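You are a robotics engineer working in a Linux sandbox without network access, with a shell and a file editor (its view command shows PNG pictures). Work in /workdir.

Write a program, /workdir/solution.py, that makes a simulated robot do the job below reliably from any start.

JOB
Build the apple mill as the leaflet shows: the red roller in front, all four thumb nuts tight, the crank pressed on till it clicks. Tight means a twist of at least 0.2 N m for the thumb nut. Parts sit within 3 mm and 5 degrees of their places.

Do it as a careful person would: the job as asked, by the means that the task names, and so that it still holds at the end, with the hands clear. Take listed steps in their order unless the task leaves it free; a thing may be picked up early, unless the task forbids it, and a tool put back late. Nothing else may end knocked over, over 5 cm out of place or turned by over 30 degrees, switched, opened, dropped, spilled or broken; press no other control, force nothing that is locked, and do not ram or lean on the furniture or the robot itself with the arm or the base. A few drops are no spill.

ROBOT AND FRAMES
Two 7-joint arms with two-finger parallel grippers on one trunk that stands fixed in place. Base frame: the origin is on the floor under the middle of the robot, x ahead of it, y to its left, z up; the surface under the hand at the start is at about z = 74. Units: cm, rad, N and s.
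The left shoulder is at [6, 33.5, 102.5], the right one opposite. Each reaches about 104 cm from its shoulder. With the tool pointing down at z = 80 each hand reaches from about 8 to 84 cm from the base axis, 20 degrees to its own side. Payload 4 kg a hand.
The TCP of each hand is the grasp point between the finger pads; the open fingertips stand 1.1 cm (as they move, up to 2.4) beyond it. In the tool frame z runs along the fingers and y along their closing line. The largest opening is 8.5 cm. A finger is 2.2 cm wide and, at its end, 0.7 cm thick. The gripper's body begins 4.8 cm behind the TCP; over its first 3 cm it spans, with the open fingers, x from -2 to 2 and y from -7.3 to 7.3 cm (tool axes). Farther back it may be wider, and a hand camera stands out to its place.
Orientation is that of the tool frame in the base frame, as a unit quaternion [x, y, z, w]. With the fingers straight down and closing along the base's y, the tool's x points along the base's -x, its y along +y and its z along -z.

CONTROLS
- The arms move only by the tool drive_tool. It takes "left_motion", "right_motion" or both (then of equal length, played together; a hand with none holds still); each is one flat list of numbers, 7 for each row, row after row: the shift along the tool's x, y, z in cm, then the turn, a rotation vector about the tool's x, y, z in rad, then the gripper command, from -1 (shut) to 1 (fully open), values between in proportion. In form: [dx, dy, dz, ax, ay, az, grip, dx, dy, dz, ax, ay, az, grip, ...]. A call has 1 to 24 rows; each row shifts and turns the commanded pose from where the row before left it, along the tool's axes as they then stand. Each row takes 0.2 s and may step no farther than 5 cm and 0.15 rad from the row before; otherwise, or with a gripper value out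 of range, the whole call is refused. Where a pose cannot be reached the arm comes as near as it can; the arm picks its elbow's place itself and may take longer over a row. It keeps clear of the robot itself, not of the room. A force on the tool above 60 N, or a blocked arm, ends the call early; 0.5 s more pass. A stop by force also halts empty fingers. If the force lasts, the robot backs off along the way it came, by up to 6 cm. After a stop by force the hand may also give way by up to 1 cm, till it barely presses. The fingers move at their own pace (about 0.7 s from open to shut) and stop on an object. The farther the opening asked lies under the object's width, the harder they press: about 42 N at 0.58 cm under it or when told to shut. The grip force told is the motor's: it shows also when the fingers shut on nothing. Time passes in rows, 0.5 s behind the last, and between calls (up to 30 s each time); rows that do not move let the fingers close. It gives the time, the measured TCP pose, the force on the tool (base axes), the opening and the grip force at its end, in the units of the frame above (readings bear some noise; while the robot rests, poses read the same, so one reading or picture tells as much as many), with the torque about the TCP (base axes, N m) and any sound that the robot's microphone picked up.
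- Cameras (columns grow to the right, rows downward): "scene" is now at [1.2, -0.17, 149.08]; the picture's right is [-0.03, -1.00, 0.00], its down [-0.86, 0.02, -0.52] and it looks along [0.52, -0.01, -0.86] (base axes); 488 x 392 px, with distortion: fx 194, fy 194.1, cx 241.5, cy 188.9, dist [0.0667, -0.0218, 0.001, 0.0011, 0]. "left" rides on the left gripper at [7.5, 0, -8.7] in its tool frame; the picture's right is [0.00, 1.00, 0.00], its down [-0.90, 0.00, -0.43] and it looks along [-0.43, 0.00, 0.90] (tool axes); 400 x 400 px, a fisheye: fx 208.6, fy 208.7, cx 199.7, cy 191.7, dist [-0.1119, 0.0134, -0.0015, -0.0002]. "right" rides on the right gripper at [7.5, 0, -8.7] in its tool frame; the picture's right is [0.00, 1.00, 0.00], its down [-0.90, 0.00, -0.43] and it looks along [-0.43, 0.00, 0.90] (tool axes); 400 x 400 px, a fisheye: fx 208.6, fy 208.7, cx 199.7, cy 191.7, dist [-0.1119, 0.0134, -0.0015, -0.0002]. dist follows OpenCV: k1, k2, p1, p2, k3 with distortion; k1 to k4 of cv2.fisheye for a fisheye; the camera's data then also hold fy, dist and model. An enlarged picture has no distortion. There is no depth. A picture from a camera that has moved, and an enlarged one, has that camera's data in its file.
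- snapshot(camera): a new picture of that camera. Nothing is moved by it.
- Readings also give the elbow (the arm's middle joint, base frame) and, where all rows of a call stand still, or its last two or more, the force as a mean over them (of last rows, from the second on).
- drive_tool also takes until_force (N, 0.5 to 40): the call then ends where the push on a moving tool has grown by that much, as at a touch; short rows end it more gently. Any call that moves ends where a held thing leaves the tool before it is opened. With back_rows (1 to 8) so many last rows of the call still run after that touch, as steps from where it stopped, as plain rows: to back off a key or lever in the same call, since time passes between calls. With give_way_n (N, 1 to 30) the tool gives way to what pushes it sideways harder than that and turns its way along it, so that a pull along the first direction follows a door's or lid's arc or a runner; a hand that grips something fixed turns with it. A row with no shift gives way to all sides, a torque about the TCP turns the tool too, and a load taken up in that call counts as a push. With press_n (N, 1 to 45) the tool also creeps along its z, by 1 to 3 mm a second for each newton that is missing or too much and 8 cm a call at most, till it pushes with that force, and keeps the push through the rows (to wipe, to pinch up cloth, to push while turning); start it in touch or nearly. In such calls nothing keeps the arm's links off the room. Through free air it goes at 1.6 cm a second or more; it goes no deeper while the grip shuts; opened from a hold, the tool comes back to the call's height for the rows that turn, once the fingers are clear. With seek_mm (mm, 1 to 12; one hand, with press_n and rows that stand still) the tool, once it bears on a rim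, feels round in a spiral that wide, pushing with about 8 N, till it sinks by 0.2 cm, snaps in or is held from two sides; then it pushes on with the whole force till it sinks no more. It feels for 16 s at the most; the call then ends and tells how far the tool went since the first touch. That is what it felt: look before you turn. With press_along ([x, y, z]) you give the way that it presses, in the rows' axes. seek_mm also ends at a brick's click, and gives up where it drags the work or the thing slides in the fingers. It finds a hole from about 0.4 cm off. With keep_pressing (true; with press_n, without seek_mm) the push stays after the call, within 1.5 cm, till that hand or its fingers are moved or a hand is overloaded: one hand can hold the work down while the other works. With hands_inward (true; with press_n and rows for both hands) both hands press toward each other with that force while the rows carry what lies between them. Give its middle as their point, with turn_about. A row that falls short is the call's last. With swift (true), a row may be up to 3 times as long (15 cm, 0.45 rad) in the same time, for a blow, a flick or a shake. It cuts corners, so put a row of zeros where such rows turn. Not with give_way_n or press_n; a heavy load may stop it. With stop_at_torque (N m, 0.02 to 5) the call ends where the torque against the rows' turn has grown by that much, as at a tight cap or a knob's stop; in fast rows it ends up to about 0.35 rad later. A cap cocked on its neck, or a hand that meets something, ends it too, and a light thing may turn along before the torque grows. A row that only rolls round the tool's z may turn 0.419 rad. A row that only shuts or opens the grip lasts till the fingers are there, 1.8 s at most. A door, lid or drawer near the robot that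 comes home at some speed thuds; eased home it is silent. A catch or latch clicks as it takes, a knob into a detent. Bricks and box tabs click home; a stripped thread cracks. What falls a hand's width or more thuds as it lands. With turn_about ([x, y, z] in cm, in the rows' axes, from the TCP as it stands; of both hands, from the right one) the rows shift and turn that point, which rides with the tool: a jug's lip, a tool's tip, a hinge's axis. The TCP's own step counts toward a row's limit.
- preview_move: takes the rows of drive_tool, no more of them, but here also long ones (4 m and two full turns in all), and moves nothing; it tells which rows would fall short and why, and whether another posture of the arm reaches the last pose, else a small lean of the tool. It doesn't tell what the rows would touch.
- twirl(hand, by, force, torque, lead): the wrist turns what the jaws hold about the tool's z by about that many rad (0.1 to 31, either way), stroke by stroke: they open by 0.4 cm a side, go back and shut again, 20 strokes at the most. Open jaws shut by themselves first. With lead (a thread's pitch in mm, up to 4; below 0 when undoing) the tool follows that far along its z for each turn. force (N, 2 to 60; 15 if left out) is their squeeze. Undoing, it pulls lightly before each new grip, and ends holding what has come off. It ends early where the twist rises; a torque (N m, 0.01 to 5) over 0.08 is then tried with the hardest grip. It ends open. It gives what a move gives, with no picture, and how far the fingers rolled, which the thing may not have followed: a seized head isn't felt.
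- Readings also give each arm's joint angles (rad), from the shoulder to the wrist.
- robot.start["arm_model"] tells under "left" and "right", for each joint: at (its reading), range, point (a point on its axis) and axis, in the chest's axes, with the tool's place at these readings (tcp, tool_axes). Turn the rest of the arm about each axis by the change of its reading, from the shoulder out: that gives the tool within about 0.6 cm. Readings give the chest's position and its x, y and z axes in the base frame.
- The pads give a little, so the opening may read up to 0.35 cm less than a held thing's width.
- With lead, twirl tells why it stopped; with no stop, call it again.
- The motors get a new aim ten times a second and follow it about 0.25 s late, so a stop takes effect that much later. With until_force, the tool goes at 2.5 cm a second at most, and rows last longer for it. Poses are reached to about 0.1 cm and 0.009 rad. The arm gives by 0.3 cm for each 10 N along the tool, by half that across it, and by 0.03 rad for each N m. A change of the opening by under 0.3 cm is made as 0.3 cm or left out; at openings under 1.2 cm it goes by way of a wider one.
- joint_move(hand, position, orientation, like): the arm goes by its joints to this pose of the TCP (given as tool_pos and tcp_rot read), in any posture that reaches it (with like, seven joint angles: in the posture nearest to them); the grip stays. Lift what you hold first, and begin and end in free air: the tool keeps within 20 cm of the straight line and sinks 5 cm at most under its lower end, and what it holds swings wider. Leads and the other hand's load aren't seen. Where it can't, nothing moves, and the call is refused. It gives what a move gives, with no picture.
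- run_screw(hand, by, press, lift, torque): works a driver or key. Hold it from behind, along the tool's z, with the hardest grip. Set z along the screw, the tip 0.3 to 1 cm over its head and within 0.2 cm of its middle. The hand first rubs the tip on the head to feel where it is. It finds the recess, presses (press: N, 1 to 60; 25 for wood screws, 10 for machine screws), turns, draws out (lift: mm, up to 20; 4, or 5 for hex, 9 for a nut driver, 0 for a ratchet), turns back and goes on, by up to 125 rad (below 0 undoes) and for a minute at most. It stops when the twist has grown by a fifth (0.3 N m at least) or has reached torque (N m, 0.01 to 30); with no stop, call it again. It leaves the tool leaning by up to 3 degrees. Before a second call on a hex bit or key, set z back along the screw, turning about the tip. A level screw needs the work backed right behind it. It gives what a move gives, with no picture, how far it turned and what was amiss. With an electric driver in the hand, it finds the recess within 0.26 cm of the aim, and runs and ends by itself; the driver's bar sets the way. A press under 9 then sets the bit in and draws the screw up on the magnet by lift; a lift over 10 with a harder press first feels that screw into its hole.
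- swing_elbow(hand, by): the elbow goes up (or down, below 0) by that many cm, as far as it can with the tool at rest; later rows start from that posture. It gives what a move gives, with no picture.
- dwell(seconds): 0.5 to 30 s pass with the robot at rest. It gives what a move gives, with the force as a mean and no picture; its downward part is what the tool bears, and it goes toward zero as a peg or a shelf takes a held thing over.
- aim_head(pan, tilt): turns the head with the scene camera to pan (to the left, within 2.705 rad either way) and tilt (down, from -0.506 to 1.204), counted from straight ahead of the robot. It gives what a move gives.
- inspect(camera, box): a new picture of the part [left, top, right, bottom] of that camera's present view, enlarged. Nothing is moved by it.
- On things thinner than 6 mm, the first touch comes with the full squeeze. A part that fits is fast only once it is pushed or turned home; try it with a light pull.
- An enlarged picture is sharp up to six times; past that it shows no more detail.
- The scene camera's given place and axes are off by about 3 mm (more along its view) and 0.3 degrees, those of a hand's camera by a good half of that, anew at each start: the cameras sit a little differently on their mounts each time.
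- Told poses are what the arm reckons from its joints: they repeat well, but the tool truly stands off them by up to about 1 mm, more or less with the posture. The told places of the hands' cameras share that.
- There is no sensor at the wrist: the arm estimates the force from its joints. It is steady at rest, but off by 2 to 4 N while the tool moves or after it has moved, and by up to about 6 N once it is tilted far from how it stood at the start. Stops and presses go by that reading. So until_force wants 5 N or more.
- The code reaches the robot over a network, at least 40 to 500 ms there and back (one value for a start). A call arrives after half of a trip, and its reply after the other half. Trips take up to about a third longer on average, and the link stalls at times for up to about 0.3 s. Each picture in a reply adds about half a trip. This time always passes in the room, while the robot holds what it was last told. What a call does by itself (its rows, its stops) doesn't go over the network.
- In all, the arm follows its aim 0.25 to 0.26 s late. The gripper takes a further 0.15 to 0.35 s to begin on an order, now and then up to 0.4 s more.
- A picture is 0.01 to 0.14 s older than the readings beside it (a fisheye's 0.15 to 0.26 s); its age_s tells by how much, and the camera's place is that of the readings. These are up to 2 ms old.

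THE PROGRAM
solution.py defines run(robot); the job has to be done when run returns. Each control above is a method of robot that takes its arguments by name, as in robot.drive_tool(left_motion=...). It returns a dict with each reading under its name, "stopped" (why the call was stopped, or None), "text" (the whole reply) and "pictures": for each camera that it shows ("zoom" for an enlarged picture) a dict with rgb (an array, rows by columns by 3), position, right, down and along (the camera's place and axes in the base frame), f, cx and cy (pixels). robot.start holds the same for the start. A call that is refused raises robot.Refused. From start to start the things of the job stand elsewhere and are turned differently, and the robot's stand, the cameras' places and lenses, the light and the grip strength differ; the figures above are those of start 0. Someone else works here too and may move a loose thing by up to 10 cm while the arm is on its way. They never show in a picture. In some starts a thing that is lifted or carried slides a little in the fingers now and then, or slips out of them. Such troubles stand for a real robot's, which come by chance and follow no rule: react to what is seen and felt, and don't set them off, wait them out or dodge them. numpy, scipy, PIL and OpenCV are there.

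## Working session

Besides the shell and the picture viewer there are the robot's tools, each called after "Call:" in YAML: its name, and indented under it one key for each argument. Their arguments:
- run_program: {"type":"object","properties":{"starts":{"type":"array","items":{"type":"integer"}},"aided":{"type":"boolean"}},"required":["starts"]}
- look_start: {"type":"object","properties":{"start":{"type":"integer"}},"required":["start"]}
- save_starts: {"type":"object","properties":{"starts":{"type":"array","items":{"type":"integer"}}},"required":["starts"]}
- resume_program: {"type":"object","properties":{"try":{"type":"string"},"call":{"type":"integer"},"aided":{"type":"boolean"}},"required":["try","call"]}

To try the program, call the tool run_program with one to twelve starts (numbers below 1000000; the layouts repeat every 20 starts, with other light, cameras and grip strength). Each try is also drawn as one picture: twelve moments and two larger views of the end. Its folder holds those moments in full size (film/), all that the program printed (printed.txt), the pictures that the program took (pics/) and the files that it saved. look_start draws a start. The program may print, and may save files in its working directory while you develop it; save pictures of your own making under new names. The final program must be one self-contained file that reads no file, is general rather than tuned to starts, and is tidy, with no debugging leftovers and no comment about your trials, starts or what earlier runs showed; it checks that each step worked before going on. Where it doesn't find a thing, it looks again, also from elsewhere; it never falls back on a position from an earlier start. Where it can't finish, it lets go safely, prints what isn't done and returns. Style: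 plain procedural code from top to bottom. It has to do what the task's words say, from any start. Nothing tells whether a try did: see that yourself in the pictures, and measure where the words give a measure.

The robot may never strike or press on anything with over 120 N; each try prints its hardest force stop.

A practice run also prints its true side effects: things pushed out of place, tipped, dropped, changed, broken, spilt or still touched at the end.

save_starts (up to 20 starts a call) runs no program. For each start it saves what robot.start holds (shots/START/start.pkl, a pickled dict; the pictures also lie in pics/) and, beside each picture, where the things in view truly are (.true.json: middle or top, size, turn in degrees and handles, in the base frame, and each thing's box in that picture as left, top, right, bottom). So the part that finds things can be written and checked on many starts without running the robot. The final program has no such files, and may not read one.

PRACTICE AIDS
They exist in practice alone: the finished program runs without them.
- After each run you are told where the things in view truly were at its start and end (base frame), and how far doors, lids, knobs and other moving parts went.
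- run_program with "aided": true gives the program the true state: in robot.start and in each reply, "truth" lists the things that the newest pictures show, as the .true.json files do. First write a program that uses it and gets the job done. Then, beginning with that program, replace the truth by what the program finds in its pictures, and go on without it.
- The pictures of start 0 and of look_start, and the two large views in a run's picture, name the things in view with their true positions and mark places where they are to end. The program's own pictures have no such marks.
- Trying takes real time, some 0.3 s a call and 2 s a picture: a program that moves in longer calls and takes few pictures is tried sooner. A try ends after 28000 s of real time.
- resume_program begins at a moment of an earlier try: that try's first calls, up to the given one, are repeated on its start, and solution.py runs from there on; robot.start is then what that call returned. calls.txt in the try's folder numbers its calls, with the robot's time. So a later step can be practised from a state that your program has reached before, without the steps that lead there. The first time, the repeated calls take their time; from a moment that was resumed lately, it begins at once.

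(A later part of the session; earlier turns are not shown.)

```bash
cd /workdir; wc -l src/* dev/*; cat src/00_head* src/10_geometry* src/20_shapes*
```

```text
    14 src/00_head.py
    73 src/10_geometry.py
   126 src/20_shapes.py
   169 src/25_parts.py
    87 src/30_fit.py
   122 src/40_find.py
    88 src/45_cloud.py
   270 src/50_move.py
   241 src/60_look.py
   230 src/70_grip.py
   262 src/80_place.py
   113 src/90_job.py
    13 dev/build.sh
    22 dev/cover.py
    70 dev/dry.py
     3 dev/ed.py
    18 dev/fit1.py
    65 dev/fit2.py
    19 dev/geo.py
    91 dev/hooks.py
    61 dev/lib0.py
    15 dev/mont.py
    22 dev/off.py
    28 dev/r1.py
    56 dev/r2.py
    23 dev/r3.py
    50 dev/r4.py
    20 dev/run_survey.py
    13 dev/slides.py
    15 dev/smp.py
     3 dev/sum.sh
    11 dev/t1.py
    11 dev/t10.py
    12 dev/t11.py
     4 dev/t12.py
    15 dev/t13.py
    21 dev/t2.py
    36 dev/t3.py
    23 dev/t4.py
     5 dev/t5.py
    30 dev/t6.py
    23 dev/t7.py
    12 dev/t8.py
    34 dev/t9.py
    61 dev/v.py
  2700 total
"""Builds the apple mill: pan, bearing blocks, rollers, clamp bars, thumb nuts, hopper, crank.

Parts are found by matching their shapes to the pictures. Each is picked up, compared with its
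place in one hand-camera picture, put in by feel and checked. Lengths are in cm."""
from functools import lru_cache
from itertools import product

import cv2
import numpy as np
from numpy.linalg import inv, norm
from scipy.ndimage import map_coordinates, uniform_filter
from scipy.optimize import least_squares
from scipy.spatial import ConvexHull
from scipy.spatial.transform import Rotation
# ---------------------------------------------------------------- poses and cameras

def pose(p=(0, 0, 0), yaw=0.0, pitch=0.0, roll=0.0):
    """A 4 x 4 pose from a place and turns in degrees about z, then y, then x."""
    T = np.eye(4)
    T[:3, :3] = Rotation.from_euler("ZYX", [yaw, pitch, roll], degrees=True).as_matrix()
    T[:3, 3] = p
    return T


def small_move(v):
    """The pose of a shift v[:3] and a rotation vector v[3:]."""
    T = np.eye(4)
    T[:3, :3] = Rotation.from_rotvec(v[3:]).as_matrix()
    T[:3, 3] = v[:3]
    return T


def as_move(T):
    return np.r_[T[:3, 3], Rotation.from_matrix(T[:3, :3]).as_rotvec()]


def carry(T, points):
    return np.asarray(points, float) @ T[:3, :3].T + T[:3, 3]


def shifted(T, by):
    return pose(by) @ T


def unit(v):
    v = np.asarray(v, float)
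    return v / np.maximum(norm(v, axis=-1, keepdims=True), 1e-9)


def yaw_of(T):
    return np.degrees(np.arctan2(T[1, 0], T[0, 0]))


def view_of(picture):
    """A picture with its lens, its camera's pose and a smoothed copy for finding edges."""
    u, _, vt = np.linalg.svd(np.column_stack([picture[k] for k in ("right", "down", "along")]))
    T = pose(picture["position"])
    T[:3, :3] = u @ vt
    image = cv2.GaussianBlur(picture["rgb"].astype(np.float32), (0, 0), 0.8)
    return dict(picture, T=T, image=image)


def project(view, points):
    x, y, z = carry(inv(view["T"]), np.atleast_2d(points)).T
    if view.get("model") == "fisheye":
        r = np.hypot(x, y) + 1e-9
        angle = np.minimum(np.arctan2(r, z), 1.5)
        bent = angle * np.polyval(np.r_[view["dist"][::-1], 1], angle ** 2) / r
        a, b = x * bent, y * bent
    else:
        a, b = x / np.maximum(z, 0.05), y / np.maximum(z, 0.05)
        if "dist" in view:
            r2 = np.minimum(a * a + b * b, 3.0)
            bent = 1 + view["dist"][0] * r2 + view["dist"][1] * r2 ** 2
            a, b = a * bent, b * bent
    return np.column_stack([view["cx"] + view["f"] * a, view["cy"] + view.get("fy", view["f"]) * b])


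def in_picture(view, pixels, margin=2):
    rows, columns = view["rgb"].shape[:2]
    return np.all((pixels >= margin) & (pixels <= [columns - 1 - margin, rows - 1 - margin]), axis=-1)


def colours_at(image, pixels):
    flat = pixels.reshape(-1, pixels.shape[-2], 2).astype(np.float32)
    got = cv2.remap(image, flat[..., 0], flat[..., 1], cv2.INTER_LINEAR, borderMode=cv2.BORDER_REPLICATE)
    return got.reshape(pixels.shape[:-1] + image.shape[2:])
# ---------------------------------------------------------------- shapes

def new_shape(spacing):
    """Edge points with their directions, round rods, convex solids, and points on the solids' edges."""
    return dict(spacing=spacing, edges=np.zeros((0, 6)), rods=np.zeros((0, 7)), solids=[], skin=np.zeros((0, 3)))


def spread(a, b, spacing):
    n = int(norm(np.subtract(b, a)) / spacing + 0.6137) or 1
    return np.asarray(a) + np.outer((np.arange(n) + 0.5) / n, np.subtract(b, a))


def add_line(shape, a, b):
    points = spread(a, b, shape["spacing"])
    along = np.tile(unit(np.subtract(b, a)), (len(points), 1))
    shape["edges"] = np.vstack([shape["edges"], np.hstack([points, along])])


def add_loop(shape, corners):
    for a, b in zip(corners, np.roll(corners, -1, axis=0)):
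        add_line(shape, a, b)


def rectangle(x0, x1, y0, y1, z):
    return np.array([[x0, y0, z], [x1, y0, z], [x1, y1, z], [x0, y1, z]], float)


def circle(middle, axis, radius, n):
    u = unit(np.cross(axis, [0.48, 0.6, 0.64]))
    angles = np.arange(n) * 2 * np.pi / n
    return middle + radius * (np.outer(np.cos(angles), u) + np.outer(np.sin(angles), np.cross(unit(axis), u)))


def add_ring(shape, middle, axis, radius):
    points = circle(middle, axis, radius, max(12, int(6.2832 * radius / shape["spacing"])))
    along = unit(np.cross(axis, points - middle))
    shape["edges"] = np.vstack([shape["edges"], np.hstack([points, along])])


def add_solid(shape, corners):
    corners = np.asarray(corners, float)
    hull = ConvexHull(corners)
    planes = hull.equations[np.unique(hull.equations.round(4) + 0.0, axis=0, return_index=True)[1]]
    on_plane = np.abs(corners @ planes[:, :3].T + planes[:, 3]) < 1e-3
    pairs = np.argwhere(np.triu(on_plane.astype(int) @ on_plane.T.astype(int), 1) >= 2)
    shape["skin"] = np.vstack([shape["skin"], corners] + [spread(corners[i], corners[j], 0.5) for i, j in pairs])
    shape["solids"].append(dict(planes=planes, corners=corners, low=corners.min(axis=0), high=corners.max(axis=0)))


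def add_prism(shape, foot, top, lines=True):
    add_solid(shape, np.vstack([foot, top]))
    if lines:
        add_loop(shape, foot)
        add_loop(shape, top)
        for a, b in zip(foot, top):
            add_line(shape, a, b)


def add_box(shape, x0, x1, y0, y1, z0, z1, lines=True):
    add_prism(shape, rectangle(x0, x1, y0, y1, z0), rectangle(x0, x1, y0, y1, z1), lines)


def add_rod(shape, a, b, radius, rings=(True, True)):
    axis = unit(np.subtract(b, a))
    points = spread(a, b, shape["spacing"])
    shape["rods"] = np.vstack([shape["rods"], np.hstack([points, np.tile(np.r_[axis, radius], (len(points), 1))])])
    add_solid(shape, np.vstack([circle(end, axis, radius, 12) for end in (a, b)]))
    for end, wanted in zip((a, b), rings):
        if wanted:
            add_ring(shape, np.array(end, float), axis, radius)


def outline(shape, eye):
    """Edge points and directions of a shape as seen from eye, in the shape's own axes."""
    at, axis, radius = shape["rods"][:, :3], shape["rods"][:, 3:6], shape["rods"][:, 6:]
    across = np.cross(axis, eye - at)
    near = np.minimum(radius / (norm(across, axis=1, keepdims=True) + 1e-9), 1.0)
    at = at + radius * near * np.cross(unit(across), axis)
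    side = radius * np.sqrt(1 - near ** 2) * unit(across)
    edges = np.vstack([shape["edges"], np.hstack([at + side, axis]), np.hstack([at - side, axis])])
    return edges[:, :3], edges[:, 3:]


def hidden(shape, T, eye, points):
    """Which points the shape at pose T hides from eye."""
    eye, points = carry(inv(T), eye), carry(inv(T), points)
    out = np.zeros(len(points), bool)
    for solid in shape["solids"]:
        planes = solid["planes"]
        height = points @ planes[:, :3].T + planes[:, 3] + 0.012
        rate = (eye - points) @ planes[:, :3].T
        cross = -height / np.where(np.abs(rate) < 1e-9, 1e-9, rate)
        enter = np.where(rate < 0, cross, 0).max(axis=1)
        leave = np.where(rate >= 0, cross, 1).min(axis=1)
        out |= np.maximum(enter, 0) < np.minimum(leave, 1)
    return out


def nearest(shape, points, limit):
    """How far the nearest of these points, in the shape's own axes, stays from it; limit at the most."""
    least = limit
    for solid in shape["solids"]:
        margin = max(least, 0.0)
        close = points[np.all((points > solid["low"] - margin) & (points < solid["high"] + margin), axis=1)]
        if len(close):
            least = min(least, (close @ solid["planes"][:, :3].T + solid["planes"][:, 3]).max(axis=1).min())
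    return least


def near_points(points, shape, limit):
    low, high = shape["corners"].min(axis=0) - max(limit, 0.0), shape["corners"].max(axis=0) + max(limit, 0.0)
    return points[np.all((points > low) & (points < high), axis=1)]


def gap_between(one, at, other, other_at, limit):
    """The clearance between two shapes, limit at the most."""
    if norm(at[:3, 3] - other_at[:3, 3]) > one["radius"] + other["radius"] + limit:
        return limit
    relative = inv(other_at) @ at
    limit = nearest(other, near_points(carry(relative, one["skin"]), other, limit), limit)
    return nearest(one, near_points(carry(inv(relative), other["skin"]), one, limit), limit)


def finished(shape, **facts):
    corners = np.vstack([solid["corners"] for solid in shape["solids"]])
    return dict(shape, corners=corners, size=np.ptp(corners, axis=0), radius=norm(corners, axis=1).max(), **facts)
```

```bash
cd /workdir; cat src/25_parts* src/30_fit*
```

```text
# ---------------------------------------------------------------- the parts, in their axes as they sit in the mill

UP = np.array([0.0, 0.0, 1.0])


def frame_shape():
    s = new_shape(0.25)
    add_box(s, -8.97, 8.97, -9.97, 9.97, 0, 0.78, lines=False)
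    add_loop(s, rectangle(-8.97, 8.97, -9.97, 9.97, 0.78))
    add_box(s, 6.7, 7.7, -5.1, 5.1, 0.8, 3.8)
    for side in (-1, 1):
        add_box(s, -7.53, 7.53, side * 5.1, side * 7.7, 0.8, 11.0)
        for end in (-1, 1):
            add_loop(s, rectangle(end * 1.35, end * 3.85, side * 5.55, side * 7.25, 11.0))
            add_rod(s, (end * 6.2, side * 6.4, 11.0), (end * 6.2, side * 6.4, 12.25), 0.79)
            add_rod(s, (end * 6.2, side * 6.4, 12.25), (end * 6.2, side * 6.4, 14.1), 0.3, (False, False))
    return finished(s, colour="green", level=6.0, period=360, rests=[pose()])


def rack_shape():
    s = new_shape(0.3)
    add_box(s, -6.15, 6.15, -8.9, 8.9, 0, 0.55)
    for side in (-1, 1):
        for x0, x1 in ((-6.0, -4.5), (-3.3, 3.3), (4.5, 6.0)):
            add_box(s, x0, x1, side * 5.9, side * 6.9, 0.55, 3.6)
    return finished(s)


def leaflet_shape():
    s = new_shape(0.5)
    face = np.array([[0, -21, 0.2], [0, 21, 0.2], [14.6, 21, 26.6], [14.6, -21, 26.6]])
    add_solid(s, np.vstack([face, face[2:] * [1.32, 1, 0]]))
    add_loop(s, face)
    return finished(s, colour="bright", level=0.0, period=360, rests=[pose()], patches=[face])


def rounded(half_x, half_y, radius, z):
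    angles = np.radians([0, 45, 90, 90, 135, 180, 180, 225, 270, 270, 315, 360])
    signs = np.repeat([(1, 1), (-1, 1), (-1, -1), (1, -1)], 3, axis=0)
    flat = signs * [half_x - radius, half_y - radius] + radius * np.column_stack([np.cos(angles), np.sin(angles)])
    return np.column_stack([flat, np.full(12, z)])


def add_walls(shape, foot, rim, thickness):
    for i in range(len(rim)):
        outer = np.array([foot[i - 1], foot[i], rim[i - 1], rim[i]])
        add_solid(shape, np.vstack([outer, outer - thickness * np.sign(outer) * [1, 1, 0]]))


def pan_shape():
    s = new_shape(0.25)
    rim = rounded(6.49, 4.78, 0.65, 4.94)
    corners = [0, 2, 3, 5, 6, 8, 9, 11]
    add_walls(s, rim[corners] * [1, 1, 0], rim[corners], 0.25)
    add_box(s, -6.2, 6.2, -4.5, 4.5, 0, 0.2, lines=False)
    add_loop(s, rim)
    add_loop(s, rounded(6.49, 4.78, 0.65, 0.3))
    s["spacing"] = 0.08
    add_box(s, -10.92, -6.5, -1.07, 1.07, 3.2, 4.58)
    handle = s["solids"][-1]["corners"]
    tipped = [pose((-2.5, 0, 6.49), pitch=90), pose((0, 2.5, 4.78), roll=90), pose((0, 0, 4.94), roll=180)]
    return finished(s, colour="grey", level=4.9, period=360, rests=[pose()], patches=[rim, handle], tipped=tipped,
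                    bulk=[np.vstack([rim * [1, 1, 0], rim]), handle])


def block_shape():
    s = new_shape(0.1)
    half = [(1.19, 0), (1.19, 2.59), (0.69, 2.59), (0.545, 2.44), (0.545, 1.4)]
    face = np.array([(x, 0.785, z) for x, z in half + [(-x, z) for x, z in half[::-1]]])
    back = face * [1, -1, 1]
    add_loop(s, face)
    add_loop(s, back)
    for a, b in zip(face, back):
        add_line(s, a, b)
    add_box(s, -1.19, 1.19, -0.785, 0.785, 0, 1.4, lines=False)
    for horn in (slice(0, 5), slice(5, 10)):
        add_solid(s, np.vstack([face[horn], back[horn]]))
    rests = [pose(), pose((0, 1.3, 0.8), roll=90), pose((-1.3, 0, 1.2), pitch=90), pose((0, 0, 2.6), roll=180)]
    return finished(s, colour="brass", level=1.6, period=180, rests=rests)


def roller_shape(colour, right_end):
    s = new_shape(0.2)
    add_rod(s, (0, -4.77, 0), (0, 4.77, 0), 2.3)
    s["spacing"] = 0.1
    add_rod(s, (0, 4.77, 0), (0, 7.75, 0), 0.49, (False, True))
    add_rod(s, (0, -4.77, 0), (0, right_end, 0), 0.49, (False, True))
    return finished(s, colour=colour, level=2.7, period=180 if colour == "bright" else 360,
                    rests=[pose((0, 0, 2.25))], patches=[s["solids"][0]["corners"]])


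def bar_shape():
    s = new_shape(0.15)
    add_box(s, -7.5, 7.5, -1.1, 1.1, 0, 1.0)
    add_rod(s, (0, 0, 1.0), (0, 0, 2.05), 0.39, (False, False))
    for end in (-1, 1):
        add_ring(s, np.array([end * 6.2, 0, 1.0]), UP, 0.345)
    return finished(s, colour="bright", level=1.0, period=180, rests=[pose()], tipped=[pose((0, 0.5, 1.1), roll=90)])


def nut_shape():
    s = new_shape(0.1)
    add_rod(s, (0, 0, 0.45), (0, 0, 1.68), 1.33)
    add_rod(s, (0, 0, 0), (0, 0, 0.45), 0.8, (True, False))
    for z in (0, 1.68):
        add_ring(s, z * UP, UP, 0.33)
    rests = [pose(), pose((0, 1.05, 1.3), roll=90), pose((0, 0, 1.68), roll=180)]
    return finished(s, colour="dark", level=1.4, period=0, rests=rests)


def hopper_shape():
    s = new_shape(0.25)
    foot, rim = rectangle(-3.95, 3.95, -5.07, 5.07, 0.9), rectangle(-7.15, 7.15, -7.53, 7.53, 9.52)
    add_walls(s, foot, rim, 0.12)
    add_loop(s, rim)
    add_loop(s, rim - 0.14 * np.sign(rim) * [1, 1, 0])
    add_loop(s, foot)
    for a, b in zip(foot, rim):
        add_line(s, a, b)
    add_box(s, -0.77, 0.77, -6.88, 6.88, 8.0, 9.38)
    for side in (-1, 1):
        add_box(s, -3, 3, side * 5.3, side * 7.7, 0, 0.35)
        add_ring(s, np.array([0, side * 6.4, 0.35]), UP, 0.5)
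    tipped = [pose((0, 4.8, 7.7), roll=91), pose((-4.8, 0, 3.4), pitch=69.6), pose((0, 0, 9.52), roll=180)]
    return finished(s, colour="grey", level=9.5, period=180, rests=[pose()], patches=[rim], tipped=tipped,
                    bulk=[np.vstack([foot, rim])])


def crank_shape():
    s = new_shape(0.12)
    add_rod(s, (0, 0, 0), (0, -2.2, 0), 1.295)
    add_box(s, 1.15, 7.97, -0.76, -0.02, -0.72, 0.72)
    patches = [solid["corners"] for solid in s["solids"]]
    add_rod(s, (6.9, -0.76, 0), (6.9, -5.72, 0), 0.93)
    add_ring(s, np.zeros(3), (0, 1, 0), 0.67)
    add_ring(s, np.array([0, -2.4, 0]), (0, 1, 0), 1.08)
    rests = [pose(roll=-90), pose((0, 0, 1.3), pitch=2.9), pose((0, 0, 1.3), pitch=2.9, roll=180)]
    return finished(s, colour="red", level=1.2, period=360, rests=rests, patches=patches)


SHAPES = {"frame": frame_shape(), "rack": rack_shape(), "leaflet": leaflet_shape(), "pan": pan_shape(),
          "block": block_shape(), "white roller": roller_shape("bright", -7.75),
          "red roller": roller_shape("red", -10.45), "bar": bar_shape(), "nut": nut_shape(),
          "hopper": hopper_shape(), "crank": crank_shape()}


def fingertip(gap):
    """How far the fingertips stand beyond the TCP at this opening."""
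    return 2.4 - 5.7 * (1 - np.sqrt(1 - ((gap / 2 - 0.6) / 5.7) ** 2))


@lru_cache(maxsize=None)
def gripper_shape(gap):
    """The hand with its camera and wrist, in the tool's axes."""
    s = new_shape(0.5)
    tip, half = fingertip(gap), gap / 2
    for side in (-1, 1):
        add_box(s, -1.1, 1.1, side * half, side * (half + 0.75), tip - 3.8, tip, lines=False)
        add_box(s, -0.9, 0.9, side * (half + 0.7), side * (half + 1.35), tip - 3.8, tip - 0.6, lines=False)
        link = [(half + 0.05, tip - 3.8), (half + 1.4, tip - 3.6), (half + 3.1, tip - 4.4),
                (6.2 + 0.13 * gap, tip - 9.0), (4.0, -10.0), (half * 0.45 + 0.05, -6.0)]
        add_solid(s, [(x * (1.45 if z > tip - 5 else 2.0), side * y, z) for y, z in link for x in (-1, 1)])
    add_solid(s, [(x, side * y, z) for x in (-2, 2) for side in (-1, 1) for y, z in ((2.4, -4.8), (4.2, -8), (3.8, -10.5))])
    add_solid(s, np.vstack([circle(z * UP, UP, r, 10) for z, r in ((-10.0, 4.0), (-16.0, 4.9), (-35.0, 4.9))]))
    add_box(s, -5.5, -2.9, -1.8, 1.8, -12.1, -8.3, lines=False)
    sight = list(s["solids"])
    add_box(s, 3.5, 9.6, -1.3, 1.3, -12.5, -8.2, lines=False)
    add_box(s, 3.5, 7.7, -4.7, 4.7, -16.2, -13.6, lines=False)
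    return finished(s, sight=dict(solids=sight))
# ---------------------------------------------------------------- fitting shapes to pictures

def seen_edges(shape, T, view, blockers):
    """The unhidden edge points of a shape: own places, pixels and normals in the picture."""
    eye = view["T"][:3, 3]
    own, along = outline(shape, carry(inv(T), eye))
    points = carry(T, own)
    pixels = project(view, points)
    keep = np.flatnonzero(in_picture(view, pixels, 3))
    for other, at in [(shape, T)] + list(blockers) + view.get("blockers", []):
        keep = keep[~hidden(other, at, eye, points[keep])]
    tangent = unit(project(view, points[keep] + 0.01 * along[keep] @ T[:3, :3].T) - pixels[keep])
    return own[keep], pixels[keep], tangent[:, ::-1] * [1, -1]


def edge_profile(view, pixels, normals, reach):
    """Steps along each normal, and how fast the colour changes at each of them."""
    steps = np.arange(-reach - 1, reach + 1.01, 0.5)
    across = pixels[:, None] + steps[None, :, None] * normals[:, None]
    tangent = (normals[:, ::-1] * [1, -1])[:, None]
    colours = sum(colours_at(view["image"], across + k * tangent) for k in (-2, -1, 0, 1, 2)) / 5
    return steps[1:-1], norm(colours[:, 2:] - colours[:, :-2], axis=2)


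def edge_offsets(view, pixels, normals, reach):
    """How far along its normal each point's best edge lies, and a weight for it."""
    steps, slope = edge_profile(view, pixels, normals, reach)
    mid = slope[:, 1:-1]
    peak = (mid >= slope[:, :-2]) & (mid > slope[:, 2:]) & (mid > 2.0)
    worth = np.where(peak, np.sqrt(mid) * np.exp(-(steps[1:-1] / reach) ** 2), 0)
    k, i = worth.argmax(axis=1) + 1, np.arange(len(pixels))
    a, b, c = slope[i, k - 1], slope[i, k], slope[i, k + 1]
    found = worth.max(axis=1) > 0
    offset = steps[k] + 0.25 * (a - c) / np.minimum(a - 2 * b + c, -1e-6)
    return np.where(found, offset, reach), np.where(found, b ** 2 / (b ** 2 + 36), 0)


def fit(shape, T, views, slack, blockers=(), reaches=(8, 5, 3, 2, 2), axes=None, expected=None):
    """Pulls a shape's edges onto those in the pictures.

    slack holds the spread allowed about the expected pose, along and about the given axes (else the base's).
    Gives the pose, the share of its edges that are confirmed, and how many edge points were seen."""
    expected = T if expected is None else expected
    axes = pose(expected[:3, 3]) if axes is None else axes
    inner = inv(axes) @ expected
    move, prior = as_move(inv(axes) @ T @ inv(inner)), 4.0 / np.square(slack)
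    for reach in reaches:
        rates, offsets, weights = [], [], []
        for view in views:
            own, pixels, normals = seen_edges(shape, T, view, blockers)
            if len(own):
                offset, weight = edge_offsets(view, pixels, normals, reach)
                nudged = [project(view, carry(axes @ small_move(move + 1e-4 * e) @ inner, own)) for e in np.eye(6)]
                rates.append(np.column_stack([((p - pixels) * normals).sum(axis=1) / 1e-4 for p in nudged]))
                offsets.append(offset)
                weights.append(weight)
        if sum(map(len, offsets)) < 8:
            return T, 0.0, 0
        rate, offset, weight, step = np.vstack(rates), np.concatenate(offsets), np.concatenate(weights), np.zeros(6)
        for width in reach * np.array([1, 0.7, 0.5, 0.4, 0.35, 0.35]):
            w = weight / (1 + ((offset - rate @ step) / width) ** 2) ** 2
            step = np.linalg.solve(rate.T @ (rate * w[:, None]) + np.diag(prior), rate.T @ (w * offset) - prior * move)
        move = move + step
        T = axes @ small_move(move) @ inner
    return T, float(np.mean(weight * (np.abs(offset - rate @ step) < 1.2))), len(offset)


def align(shape, T, view, turns, reach, blockers=()):
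    """A coarse search over turns about the vertical and shifts of the picture; gives the best pose and score."""
    grid = np.arange(-reach, reach + 0.1, 1.5)
    shifts = np.stack(np.meshgrid(grid, grid), axis=-1).reshape(-1, 2)
    best = (T, 0.0)
    for turn in turns:
        turned = pose(T[:3, 3], turn) @ pose(-T[:3, 3]) @ T
        own, pixels, normals = seen_edges(shape, turned, view, blockers)
        if len(own) < 8:
            continue
        every = slice(None, None, len(own) // 250 + 1)
        steps, slope = edge_profile(view, pixels[every], normals[every], 1.5 * reach + 1)
        worth = cv2.GaussianBlur(slope ** 2 / (slope ** 2 + 36), (7, 1), 1.5)
        index = np.rint((normals[every] @ shifts.T - steps[0]) * 2).astype(int)
        scores = np.take_along_axis(worth, index, axis=1).mean(axis=0)
        if scores.max() > best[1]:
            middle = carry(turned, own).mean(axis=0)
            depth = (middle - view["T"][:3, 3]) @ view["T"][:3, 2]
            best = (shifted(turned, view["T"][:3, :2] @ shifts[scores.argmax()] * depth / view["f"]), scores.max())
    return best
```

```bash
cd /workdir; cat src/40_find* src/45_cloud*
```

```text
# ---------------------------------------------------------------- finding parts

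def ramp(values, low, high):
    return np.clip((values - low) / (high - low), 0, 1)


def table_colour(view, middle):
    """The colour of the bare table in a picture."""
    grid = np.mgrid[-24:34:1.0, -58:58:1.0].reshape(2, -1).T
    pixels = project(view, np.column_stack([grid, np.zeros(len(grid))]) + middle)
    colours = np.log(colours_at(view["image"], pixels[in_picture(view, pixels)][None])[0] + 4)
    redness = colours[:, 0] - colours[:, 2]
    low, high = np.percentile(redness, [55, 90])
    return np.exp(np.median(colours[(redness >= low) & (redness <= high)], axis=0))


def colour_mask(view, colour):
    """How much each pixel looks like this colour, judged against the table's."""
    red, green, blue = np.log((view["image"] + 4) / view["table"]).transpose(2, 0, 1)
    warm, yellow = red - green, green - blue
    if colour == "green":
        return ramp(-warm, 0.33, 0.55)
    if colour == "red":
        return ramp(warm, 0.25, 0.5) * ramp(-yellow, -0.25, -0.05)
    if colour == "brass":
        return ramp(yellow, 0.2, 0.45)
    grey = ramp(-warm - yellow, 0.12, 0.3) * ramp(warm, -0.7, -0.55)
    if colour == "bright":
        return grey * ramp(green, 0.0, 0.35)
    if colour == "dark":
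        return np.maximum(grey * ramp(-green, -0.7, -0.4), ramp(-green, 0.9, 1.3) * ramp(-yellow, -0.15, 0))
    return grey


def paint(canvas, polygons):
    for polygon in polygons:
        hull = cv2.convexHull(np.clip(polygon * 8, -1e5, 1e5).astype(np.int32))
        cv2.fillConvexPoly(canvas, hull, 1.0, cv2.LINE_8, 3)
    return canvas


def patches_of(shape):
    return shape.get("patches") or [solid["corners"] for solid in shape["solids"]]


def covered(view, things):
    """The pixels that these things take up."""
    canvas = np.zeros(view["rgb"].shape[:2], np.float32)
    for shape, T in things:
        ahead = [c for c in (carry(T, solid["corners"]) for solid in shape["solids"])
                 if (carry(inv(view["T"]), c)[:, 2] > 0.5).any()]
        paint(canvas, [project(view, corners) for corners in ahead])
    return canvas


def colour_match(shape, T, view, mask, known):
    """The share of a shape's pixels that have its colour, less part of that share around it."""
    inside = paint(np.zeros_like(mask), [project(view, carry(T, patch)) for patch in patches_of(shape)])
    width = int(0.5 * view["f"] / norm(T[:3, 3] - view["T"][:3, 3])) + 2
    whole = cv2.dilate(covered(view, [(shape, T)]), np.ones((3, 3), np.uint8))
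    around = (cv2.dilate(whole, np.ones((2 * width + 1,) * 2, np.uint8)) - whole) * (1 - known)
    inside *= 1 - known
    return (mask * inside).sum() / (inside.sum() + 20) - 0.6 * (mask * around).sum() / (around.sum() + 20)


def silhouette_peaks(shape, rest, view, mask, middle, half, least=0.3):
    """Where on the table, and turned how, a resting shape covers the colour mask best."""
    scale = 3.0 if shape["radius"] < 4 else 2.0 if shape["radius"] < 9 else 1.0
    level, eye = middle[2] + shape["level"], view["T"][:3, 3]
    pad = int((shape["radius"] + 2.5) * scale)
    xs, ys = [c + np.arange(-int(h * scale) - pad, int(h * scale) + pad + 1) / scale for c, h in zip(middle, half)]
    grid = np.stack(np.broadcast_arrays(xs[None, :], ys[:, None], level), axis=-1)
    pixels = project(view, grid.reshape(-1, 3)).reshape(len(ys), len(xs), 2)
    flat = colours_at(cv2.GaussianBlur(mask, (0, 0), 1.0), pixels) * in_picture(view, pixels).astype(np.float32)
    period = shape["period"] if rest[2, 2] > 0.9 or rest[2, 2] < -0.9 else 360
    turns = np.arange(0, max(period, 1), 30 if shape["radius"] < 4 else 7.5)
    scores = []
    for turn in turns:
        masks = []
        for patches in (patches_of(shape), [solid["corners"] for solid in shape["solids"]]):
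            rays = [carry(pose(middle, turn) @ rest, patch) - eye for patch in patches]
            outlines = [(eye + ray * (level - eye[2]) / ray[:, 2:] - middle)[:, :2] * scale + pad for ray in rays]
            masks.append(paint(np.zeros((2 * pad + 1,) * 2, np.float32), outlines))
        inside, whole = masks[0], np.maximum(*masks)
        around = cv2.dilate(whole, np.ones((5, 5), np.uint8)) - whole
        scores.append(cv2.matchTemplate(flat, inside / inside.sum() - 0.8 * around / around.sum(), cv2.TM_CCORR))
    best, which = np.max(scores, axis=0), np.argmax(scores, axis=0)
    peaks = np.argwhere((best > least) & (best >= cv2.dilate(best, np.ones((7, 7), np.uint8))))
    peaks = sorted(peaks, key=lambda peak: -best[tuple(peak)])[:7]
    return [pose((xs[j + pad], ys[i + pad], middle[2]), turns[which[i, j]]) @ rest for i, j in peaks]


def onto_level(T, view, z):
    """The pose slid along the camera's ray till its origin has this height."""
    ray = T[:3, 3] - view["T"][:3, 3]
    return shifted(T, ray * (z - T[2, 3]) / ray[2])


def settle_on_table(shape, T, view, mask, known, blockers):
    """Refines a rough resting pose; gives a score for the match, and the pose."""
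    pixels_per_cm = view["f"] / norm(T[:3, 3] - view["T"][:3, 3])
    turns = np.arange(-24, 25, 8) if shape["radius"] < 4 else np.arange(-7.5, 8, 2.5)
    if shape["period"] == 0 and abs(T[2, 2]) > 0.9:
        turns = [0]
    start, _ = align(shape, T, view, turns, min(pixels_per_cm * (0.4 + 0.1 * shape["radius"]), 18), blockers)
    start = onto_level(start, view, T[2, 3])
    T, edges, _ = max((fit(shape, start, [view], (1, 1, 0.01, 1e-3, 1e-3, 0.3), blockers, reaches)
                       for reaches in ((5, 3, 2), (10, 8, 5, 3, 2))), key=lambda result: result[1])
    in_view = in_picture(view, project(view, carry(T, shape["skin"]))).mean()
    return edges * colour_match(shape, T, view, mask, known) * min(1.0, in_view / 0.8), T


def detect(kind, view, middle, half, blockers, rests=None, guesses=()):
    """The resting poses of a kind of part within half of middle in a picture, with scores, the best first."""
    shape = SHAPES[kind]
    known = covered(view, list(blockers) + view.get("blockers", []))
    mask = colour_mask(view, shape["colour"]) * (1 - known)
    starts = [T for rest in rests or shape["rests"] for T in silhouette_peaks(shape, rest, view, mask, middle, half)]
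    if kind in ("pan", "red roller"):
        starts += [T @ pose(yaw=180) for T in starts]
    found = [settle_on_table(shape, T, view, mask, known, blockers) for T in starts + list(guesses)]
    return sorted(found, key=lambda item: -item[0])
# ---------------------------------------------------------------- finding parts that lie askew

def known_scene(view, things):
    """For each pixel: how far ahead the nearest known solid is, and its number."""
    rows, columns = view["rgb"].shape[:2]
    u, v = np.meshgrid((np.arange(columns) - view["cx"]) / view["f"], (np.arange(rows) - view["cy"]) / view["f"])
    rays = np.dstack([u, v, np.ones_like(u)])
    depth, number = np.full(u.shape, 1e3, np.float32), np.zeros(u.shape, int)
    for k, (solid, T) in enumerate([(solid, T) for shape, T in things for solid in shape["solids"]], 1):
        there = covered(view, [(dict(solids=[solid]), T)]) > 0
        planes = solid["planes"] @ inv(T) @ view["T"]
        rate = rays[there] @ planes[:, :3].T
        enter = np.where(rate < 0, -planes[:, 3] / np.minimum(rate, -1e-9), 0).max(axis=1)
        number[there] = np.where(enter < depth[there], k, number[there])
        depth[there] = np.minimum(enter, depth[there])
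    return depth, number


def colour_cloud(kind, views, points, things):
    """For a grid of points: how well the pictures agree that something unknown of a part's colour is there."""
    votes, voters = 0.0, 1.5
    for view in views:
        depth, number = known_scene(view, things + view["blockers"])
        mask = colour_mask(view, SHAPES[kind]["colour"])
        usual = (np.bincount(number.ravel(), mask.ravel()) / np.maximum(np.bincount(number.ravel()), 1))[number]
        said = cv2.GaussianBlur((mask * (1 - usual) - (1 - mask)).astype(np.float32), (0, 0), 1.0)
        pixels = project(view, points.reshape(-1, 3)).reshape(points.shape[:-1] + (2,))
        seen = in_picture(view, pixels) & (carry(inv(view["T"]), points)[..., 2] < colours_at(depth, pixels))
        votes, voters = votes + seen * colours_at(said, pixels), voters + seen
    return votes / voters


def grid_of(low, high, step):
    return np.stack(np.meshgrid(*[np.arange(a, b, step) for a, b in zip(low, high)], indexing="ij"), axis=-1)


def filling(shape, n, rng):
    """Points spread through the coloured bulk of a shape."""
    hulls = [ConvexHull(corners) for corners in shape.get("bulk") or patches_of(shape)]
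    points = rng.uniform(shape["corners"].min(axis=0), shape["corners"].max(axis=0), (40 * n, 3))
    inside = np.any([(points @ hull.equations[:, :3].T + hull.equations[:, 3]).max(axis=1) < 0 for hull in hulls], axis=0)
    return points[inside][:n]


def poses_in_cloud(kind, views, near, things):
    """Lets a swarm of poses creep into the cloud of a part's colour; gives the best ones that differ from each other."""
    shape, rng, n = SHAPES[kind], np.random.default_rng(0), 600
    points, size = filling(shape, 150, rng), shape["size"].max()
    middle, low, step = points.mean(axis=0), near - size - 1, (size + 1) / 30
    grid = grid_of(low, near + size + 1, step)
    cloud = np.where(grid[..., 2] > state["table"], colour_cloud(kind, views, grid, things), -1.0)

    def worth(places, turns):
        cells = (np.einsum("nij,pj->inp", turns.as_matrix(), points - middle) + (places - low).T[:, :, None]) / step
        return map_coordinates(cloud, cells, order=1, cval=-1.0).mean(axis=1)

    places, turns = near + rng.normal(0, size / 6, (n, 3)), Rotation.from_quat(rng.normal(size=(n, 4)))
    scores = worth(places, turns)
    for stride in np.geomspace(0.4, 0.03, 120):
        moved = places + rng.normal(0, stride * size / 4, (n, 3))
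        turned = Rotation.from_rotvec(rng.normal(0, stride, (n, 3))) * turns
        now = worth(moved, turned)
        better = (now > scores)[:, None]
        places, scores = np.where(better, moved, places), np.maximum(now, scores)
        turns = Rotation.from_quat(np.where(better, turned.as_quat(), turns.as_quat()))
    chosen = []
    for i in np.argsort(-scores):
        T = small_move(np.r_[places[i], turns[i].as_rotvec()]) @ pose(-middle)
        alike = (np.less(apart(nearest_twin(kind, T, other), other), (size / 8, 0.35)).all() for other in chosen)
        if len(chosen) < 50 and not any(alike):
            chosen.append(T)
    return chosen


def fit_anyhow(kind, views, near, things):
    """The pose of a part near a point, at any height and tilt, from pictures from several sides; and how well it fits."""
    shape, starts, found = SHAPES[kind], poses_in_cloud(kind, views, near, things), []
    for rest, view in product(shape["rests"] + shape.get("tipped", []), views[:2]):
        T = pose(np.r_[near[:2] - middle_of(dict(kind=kind, T=rest))[:2], state["table"]]) @ rest
        starts.append(onto_level(align(shape, T, view, range(0, 360, 6), 60, things)[0], view, T[2, 3]))
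    for start in starts:
        T, edges, count = fit(shape, start, views, (1, 1, 1, 0.5, 0.5, 0.5), things, (14, 10, 8, 5, 3, 2))
        if count > 60 and norm(middle_of(dict(kind=kind, T=T)) - near) < shape["size"].max():
            found.append((edges + 0.25 * np.clip(clearance(shape, T, things, 0.0) + 0.15, -0.4, 0.0), T))
    score, T = best_of(found)
    if T is not None and "roller" in kind:
        T = max((T @ pose(pitch=spin) for spin in range(360)), key=lambda spun: spun[2, 2])
    return score, T
```

```bash
cd /workdir; cat src/50_move*
```

```text
# ---------------------------------------------------------------- moving the arms

SIDE = {"left": 1, "right": -1}
OPEN = 8.5
TABLE = 74.0
UPPER_ARM, FOREARM, WRIST = 42.1, 31.4, 31.0
DOWN = np.diag([-1.0, 1.0, -1.0, 1.0])
state = {}


class Mishap(Exception):
    """A step did not work and may be tried again; the message tells what was seen or felt."""


class Impasse(Exception):
    """The job cannot go on."""


def begin(robot):
    state.clear()
    state.update(robot=robot, reply=robot.start, fixed=[], loose=[], built=[], mill=None, table=TABLE, busy=None,
                 lost=None, attempt=None, failed=[], clicked=False)
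    for hand in SIDE:
        lens = view_of(robot.start["pictures"][hand])
        shoulder = np.add(robot.start["chest position"], robot.start["arm_model"][hand]["point"][1])
        state[hand] = dict(aim=tool(hand), gap=OPEN, held=None, mill=None, lens=lens, correction=pose(),
                           mount=inv(tool(hand)) @ lens["T"], shoulder=shoulder)


def command(name, **arguments):
    reply = getattr(state["robot"], name)(**arguments)
    if "t" in reply:
        state["reply"] = reply
        state["clicked"] |= "snap" in reply["text"] or "click" in reply["text"]
    return reply


def tool(hand):
    T = pose(state["reply"][hand + "_tool_pos"])
    T[:3, :3] = Rotation.from_quat(state["reply"][hand + "_tcp_rot"]).as_matrix()
    return T


def opening(hand):
    return state["reply"][hand + "_finger_gap"]


def force(hand):
    return np.array(state["reply"][hand + "_ft_force"])


def apart(a, b):
    """The distance and the angle between two poses."""
    move = as_move(inv(a) @ b)
    return norm(move[:3]), norm(move[3:])


def leg(start, goal, step=4.5, turn_step=0.14, turns=0):
    """Poses along a straight line: the tool's z swings the short way while it twists, with extra full turns."""
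    axis = np.cross(start[:3, 2], goal[:3, 2])
    swing = unit(axis) * np.arctan2(norm(axis), start[:3, 2] @ goal[:3, 2])
    left_over = start[:3, :3].T @ Rotation.from_rotvec(-swing).as_matrix() @ goal[:3, :3]
    twist = np.arctan2(left_over[1, 0], left_over[0, 0]) + 2 * np.pi * turns
    n = int(max(norm(goal[:3, 3] - start[:3, 3]) / step, np.hypot(norm(swing), twist) / turn_step)) + 1
    poses = []
    for s in np.arange(1, n + 1) / n:
        T = pose(start[:3, 3] + s * (goal[:3, 3] - start[:3, 3]))
        T[:3, :3] = Rotation.from_rotvec(s * swing).as_matrix() @ start[:3, :3] @ Rotation.from_rotvec(s * twist * UP).as_matrix()
        poses.append(T)
    return poses


def play(hand, poses, **options):
    """Drives through the poses; gives the last reply."""
    arm = state[hand]
    for first in range(0, len(poses), 24):
        rows = []
        for T in poses[first:first + 24]:
            rows += [float(v) for v in as_move(inv(arm["aim"]) @ T)] + [float(np.clip(2 * arm["gap"] / OPEN - 1, -1, 1))]
            arm["aim"] = T
        reply = command("drive_tool", **{hand + "_motion": rows}, **options)
        distance, angle = apart(arm["aim"], tool(hand))
        if "on the row's line" in reply["text"]:
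            arm["aim"] = shifted(arm["aim"], (tool(hand) - arm["aim"])[:3, 3])
        elif reply["stopped"] or "press_n" in options or distance > 0.15 or angle > 0.01:
            arm["aim"] = tool(hand)
        check_hold(hand)
        if reply["stopped"] or distance > 2.0 or angle > 0.1:
            break
    return reply


def check_hold(hand):
    """Notes where to look first for a held part if the fingers have lost it."""
    held = state[hand]["held"]
    if held and ("left the tool" in str(state["reply"]["stopped"]) or opening(hand) < held["width"] / 2):
        state[hand]["held"] = None
        if held["perched"]:
            state["loose"].append(dict(kind=held["kind"], T=shifted(mill() @ held["lay"], -0.15 * UP), perched=True))
        else:
            state["lost"] = dict(kind=held["kind"], T=tool(hand) @ held["T"])
        raise Mishap("the " + held["kind"] + " slipped out of the fingers")


def go(hand, goal, step=4.5, **options):
    return play(hand, leg(state[hand]["aim"], goal, step) + [goal], **options)


def settle(hand, goal, within=0.07):
    """Goes to a pose nearby and corrects by the readings."""
    for _ in range(3):
        go(hand, goal, 2.0)
        distance, angle = apart(goal, tool(hand))
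        if distance < within and angle < 0.008:
            return
        state[hand]["aim"] = tool(hand)
    if distance > 0.4 or angle > 0.04:
        raise Mishap("the arm fell short")


def set_fingers(hand, gap):
    state[hand]["gap"] = gap
    play(hand, [state[hand]["aim"]])


def joints(hand):
    return np.array(state["reply"][hand + "_joint angles"])


def posture(hand, T):
    """For a pose of the tool, with the elbow straight up: the wrist's distance from the shoulder and the joint angles."""
    x, y, z = T[:3, 3] - WRIST * T[:3, 2] - state[hand]["shoulder"]
    distance, heading, side = norm((x, y, z)), np.arctan2(y, x), SIDE[hand]
    flex = np.arccos(np.clip((distance ** 2 - UPPER_ARM ** 2 - FOREARM ** 2) / (2 * UPPER_ARM * FOREARM), -1, 1))
    lean = np.arctan2(np.hypot(x, y), z) - np.arctan2(FOREARM * np.sin(flex), UPPER_ARM + FOREARM * np.cos(flex))
    R = Rotation.from_euler("ZY", [heading, lean + flex]).as_matrix().T @ T[:3, :3]
    wrist = [side * np.arctan2(R[1, 2], R[0, 2]), np.arccos(np.clip(R[2, 2], -1, 1)), side * np.arctan2(-R[2, 1], R[2, 0])]
    return distance, np.array([-side * heading, lean, 0, flex] + wrist)


def strain(hand, T):
    """0 for an easy pose, 1 or more for one that is out of reach."""
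    distance, angles = posture(hand, T)
    from_other_arm = norm(T[:3, 3] - WRIST * T[:3, 2] - state[hand]["shoulder"] * [1, -1, 1])
    return max((28.0 - distance) / 3.0, (distance - 66.0) / 6.0, (angles[5] - 1.7) / 0.3, (0.5 - angles[5]) / 0.3,
               (abs(angles[4]) - 1.7) / 0.8, (abs(angles[6]) - 2.6) / 0.8, (28.0 - from_other_arm) / 10.0, 0.0)


def obstacles(without=None):
    things = state["fixed"] + state["built"] + state["loose"]
    return [(SHAPES[thing["kind"]], thing["T"]) for thing in things if thing is not without]


def clearance(shape, T, things, limit):
    least = min(limit, carry(T, shape["corners"])[:, 2].min() - state["table"] + 0.25)
    for other, at in things:
        least = gap_between(shape, T, other, at, least)
    return least


def hand_clearance(T, gap, things, limit=1.5):
    return clearance(gripper_shape(round(gap, 1)), T, things, limit)


def room_at(hand, T, things, limit):
    """The clearance of the hand and of what it holds."""
    held = state[hand]["held"]
    least = hand_clearance(T, max(opening(hand), state[hand]["gap"]), things, limit)
    return clearance(SHAPES[held["kind"]], T @ held["T"], things, least) if held else least


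def passable(hand, poses, things, room):
    most = max(strain(hand, state[hand]["aim"]), 1.0) + 0.08
    return all(strain(hand, T) < most and room_at(hand, T, things, 2.0) > room for T in poses)


def column(hand, T, things, room):
    """The poses straight above this one, as far up as the way is free."""
    poses = [T]
    while poses[-1][2, 3] < 112 and passable(hand, leg(poses[-1], shifted(poses[-1], 3 * UP), 1.6), things, room):
        poses.append(shifted(poses[-1], 3 * UP))
    return poses


def twist_for(hand, a, b):
    """The extra full turns, 0 or one either way, that keep the last joint within its range from one pose to another."""
    angles = [[joints(hand)[6]] + [posture(hand, T)[1][6] for T in leg(a, b, 9, 0.5, turns)] for turns in (0, 1, -1)]
    return (0, 1, -1)[int(np.argmin([np.abs(np.unwrap(way)[1:]).max() for way in angles] + np.array([0, 0.3, 0.3])))]


def route(hand, goal):
    """The shortest clear way to a pose in stretches: some up and across, the last one down; none if there is no way."""
    start, things = state[hand]["aim"], obstacles()
    least = min(2.0, room_at(hand, start, things, 2.0), room_at(hand, goal, things, 2.0)) - 0.3
    columns = [column(hand, T, things, least) for T in (start, goal)]
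    for room in (1.7, least):
        tops = product(*[[T for T in poses if room_at(hand, T, things, 2.0) > room] for poses in columns])
        for a, b in sorted(tops, key=lambda top: top[0][2, 3] + top[1][2, 3] + apart(*top)[0]):
            turns = twist_for(hand, a, b)
            if all(passable(hand, leg(a, b, step, step / 14, turns), things, room) for step in (9, 2)):
                across = np.array(leg(start, a) + [a] + leg(a, b, turns=turns))
                return [list(part) for part in np.array_split(across, len(across) // 14 + 1)] + [leg(b, goal)]
    return []


def move_joints(hand, T, like):
    """Goes to a pose by the joints; tells whether the robot agreed to."""
    try:
        command("joint_move", hand=hand, position=T[:3, 3].tolist(), like=[float(angle) for angle in like],
                orientation=Rotation.from_matrix(T[:3, :3]).as_quat().tolist())
    except state["robot"].Refused:
        return False
    state[hand]["aim"] = T if apart(T, tool(hand))[0] < 0.15 else tool(hand)
    check_hold(hand)
    return True


def unwind(hand):
    """Moves of the tool wind up the shoulder bit by bit; this unwinds it in small steps with the tool at rest."""
    for _ in range(8):
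        T, now = state[hand]["aim"], joints(hand)
        change = posture(hand, T)[1] - now
        if abs(now[2]) < 0.3 or np.abs(change[4:]).max() > 1.5 or abs(now[6] + change[6]) > 2.95 or room_at(hand, T, obstacles(), 2.0) < 1.2:
            return
        if not move_joints(hand, T, now + change * min(1.0, 0.45 / abs(now[2]))) or abs(joints(hand)[2] - now[2]) < 0.05:
            return


def parking(hand):
    return pose((25, 62 * SIDE[hand], 112), 140 * SIDE[hand]) @ DOWN


def untangle(hand):
    """Lifts the hand and takes the arm by its joints to the posture in which it parks."""
    go(hand, column(hand, state[hand]["aim"], obstacles(), -1.0)[-1])
    if tool(hand)[2, 3] > 104:
        move_joints(hand, parking(hand), posture(hand, parking(hand))[1])


def travel(hand, goal):
    """Takes the hand to a pose through free air."""
    for attempt in range(3):
        way = route(hand, goal)
        for poses in way:
            if play(hand, poses + poses[-1:])["stopped"]:
                raise Mishap("the arm was stopped on its way")
            arrived = apart(poses[-1], tool(hand))[0] < 1.5 and apart(poses[-1], tool(hand))[1] < 0.05
            if poses is not way[-1]:
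                unwind(hand)
            if not arrived:
                break
        if way and arrived:
            distance, angle = apart(goal, tool(hand))
            return settle(hand, goal, 0.15) if distance > 0.15 or angle > 0.01 else None
        if not way or attempt > 0:
            untangle(hand)
    raise Mishap("the arm found no way")


def park(hand):
    if apart(parking(hand), tool(hand))[0] > 2:
        travel(hand, parking(hand))


def take_over(hand):
    """Makes room for this hand by parking the other."""
    for other in SIDE:
        if other != hand:
            park(other)
    state["busy"] = hand
```

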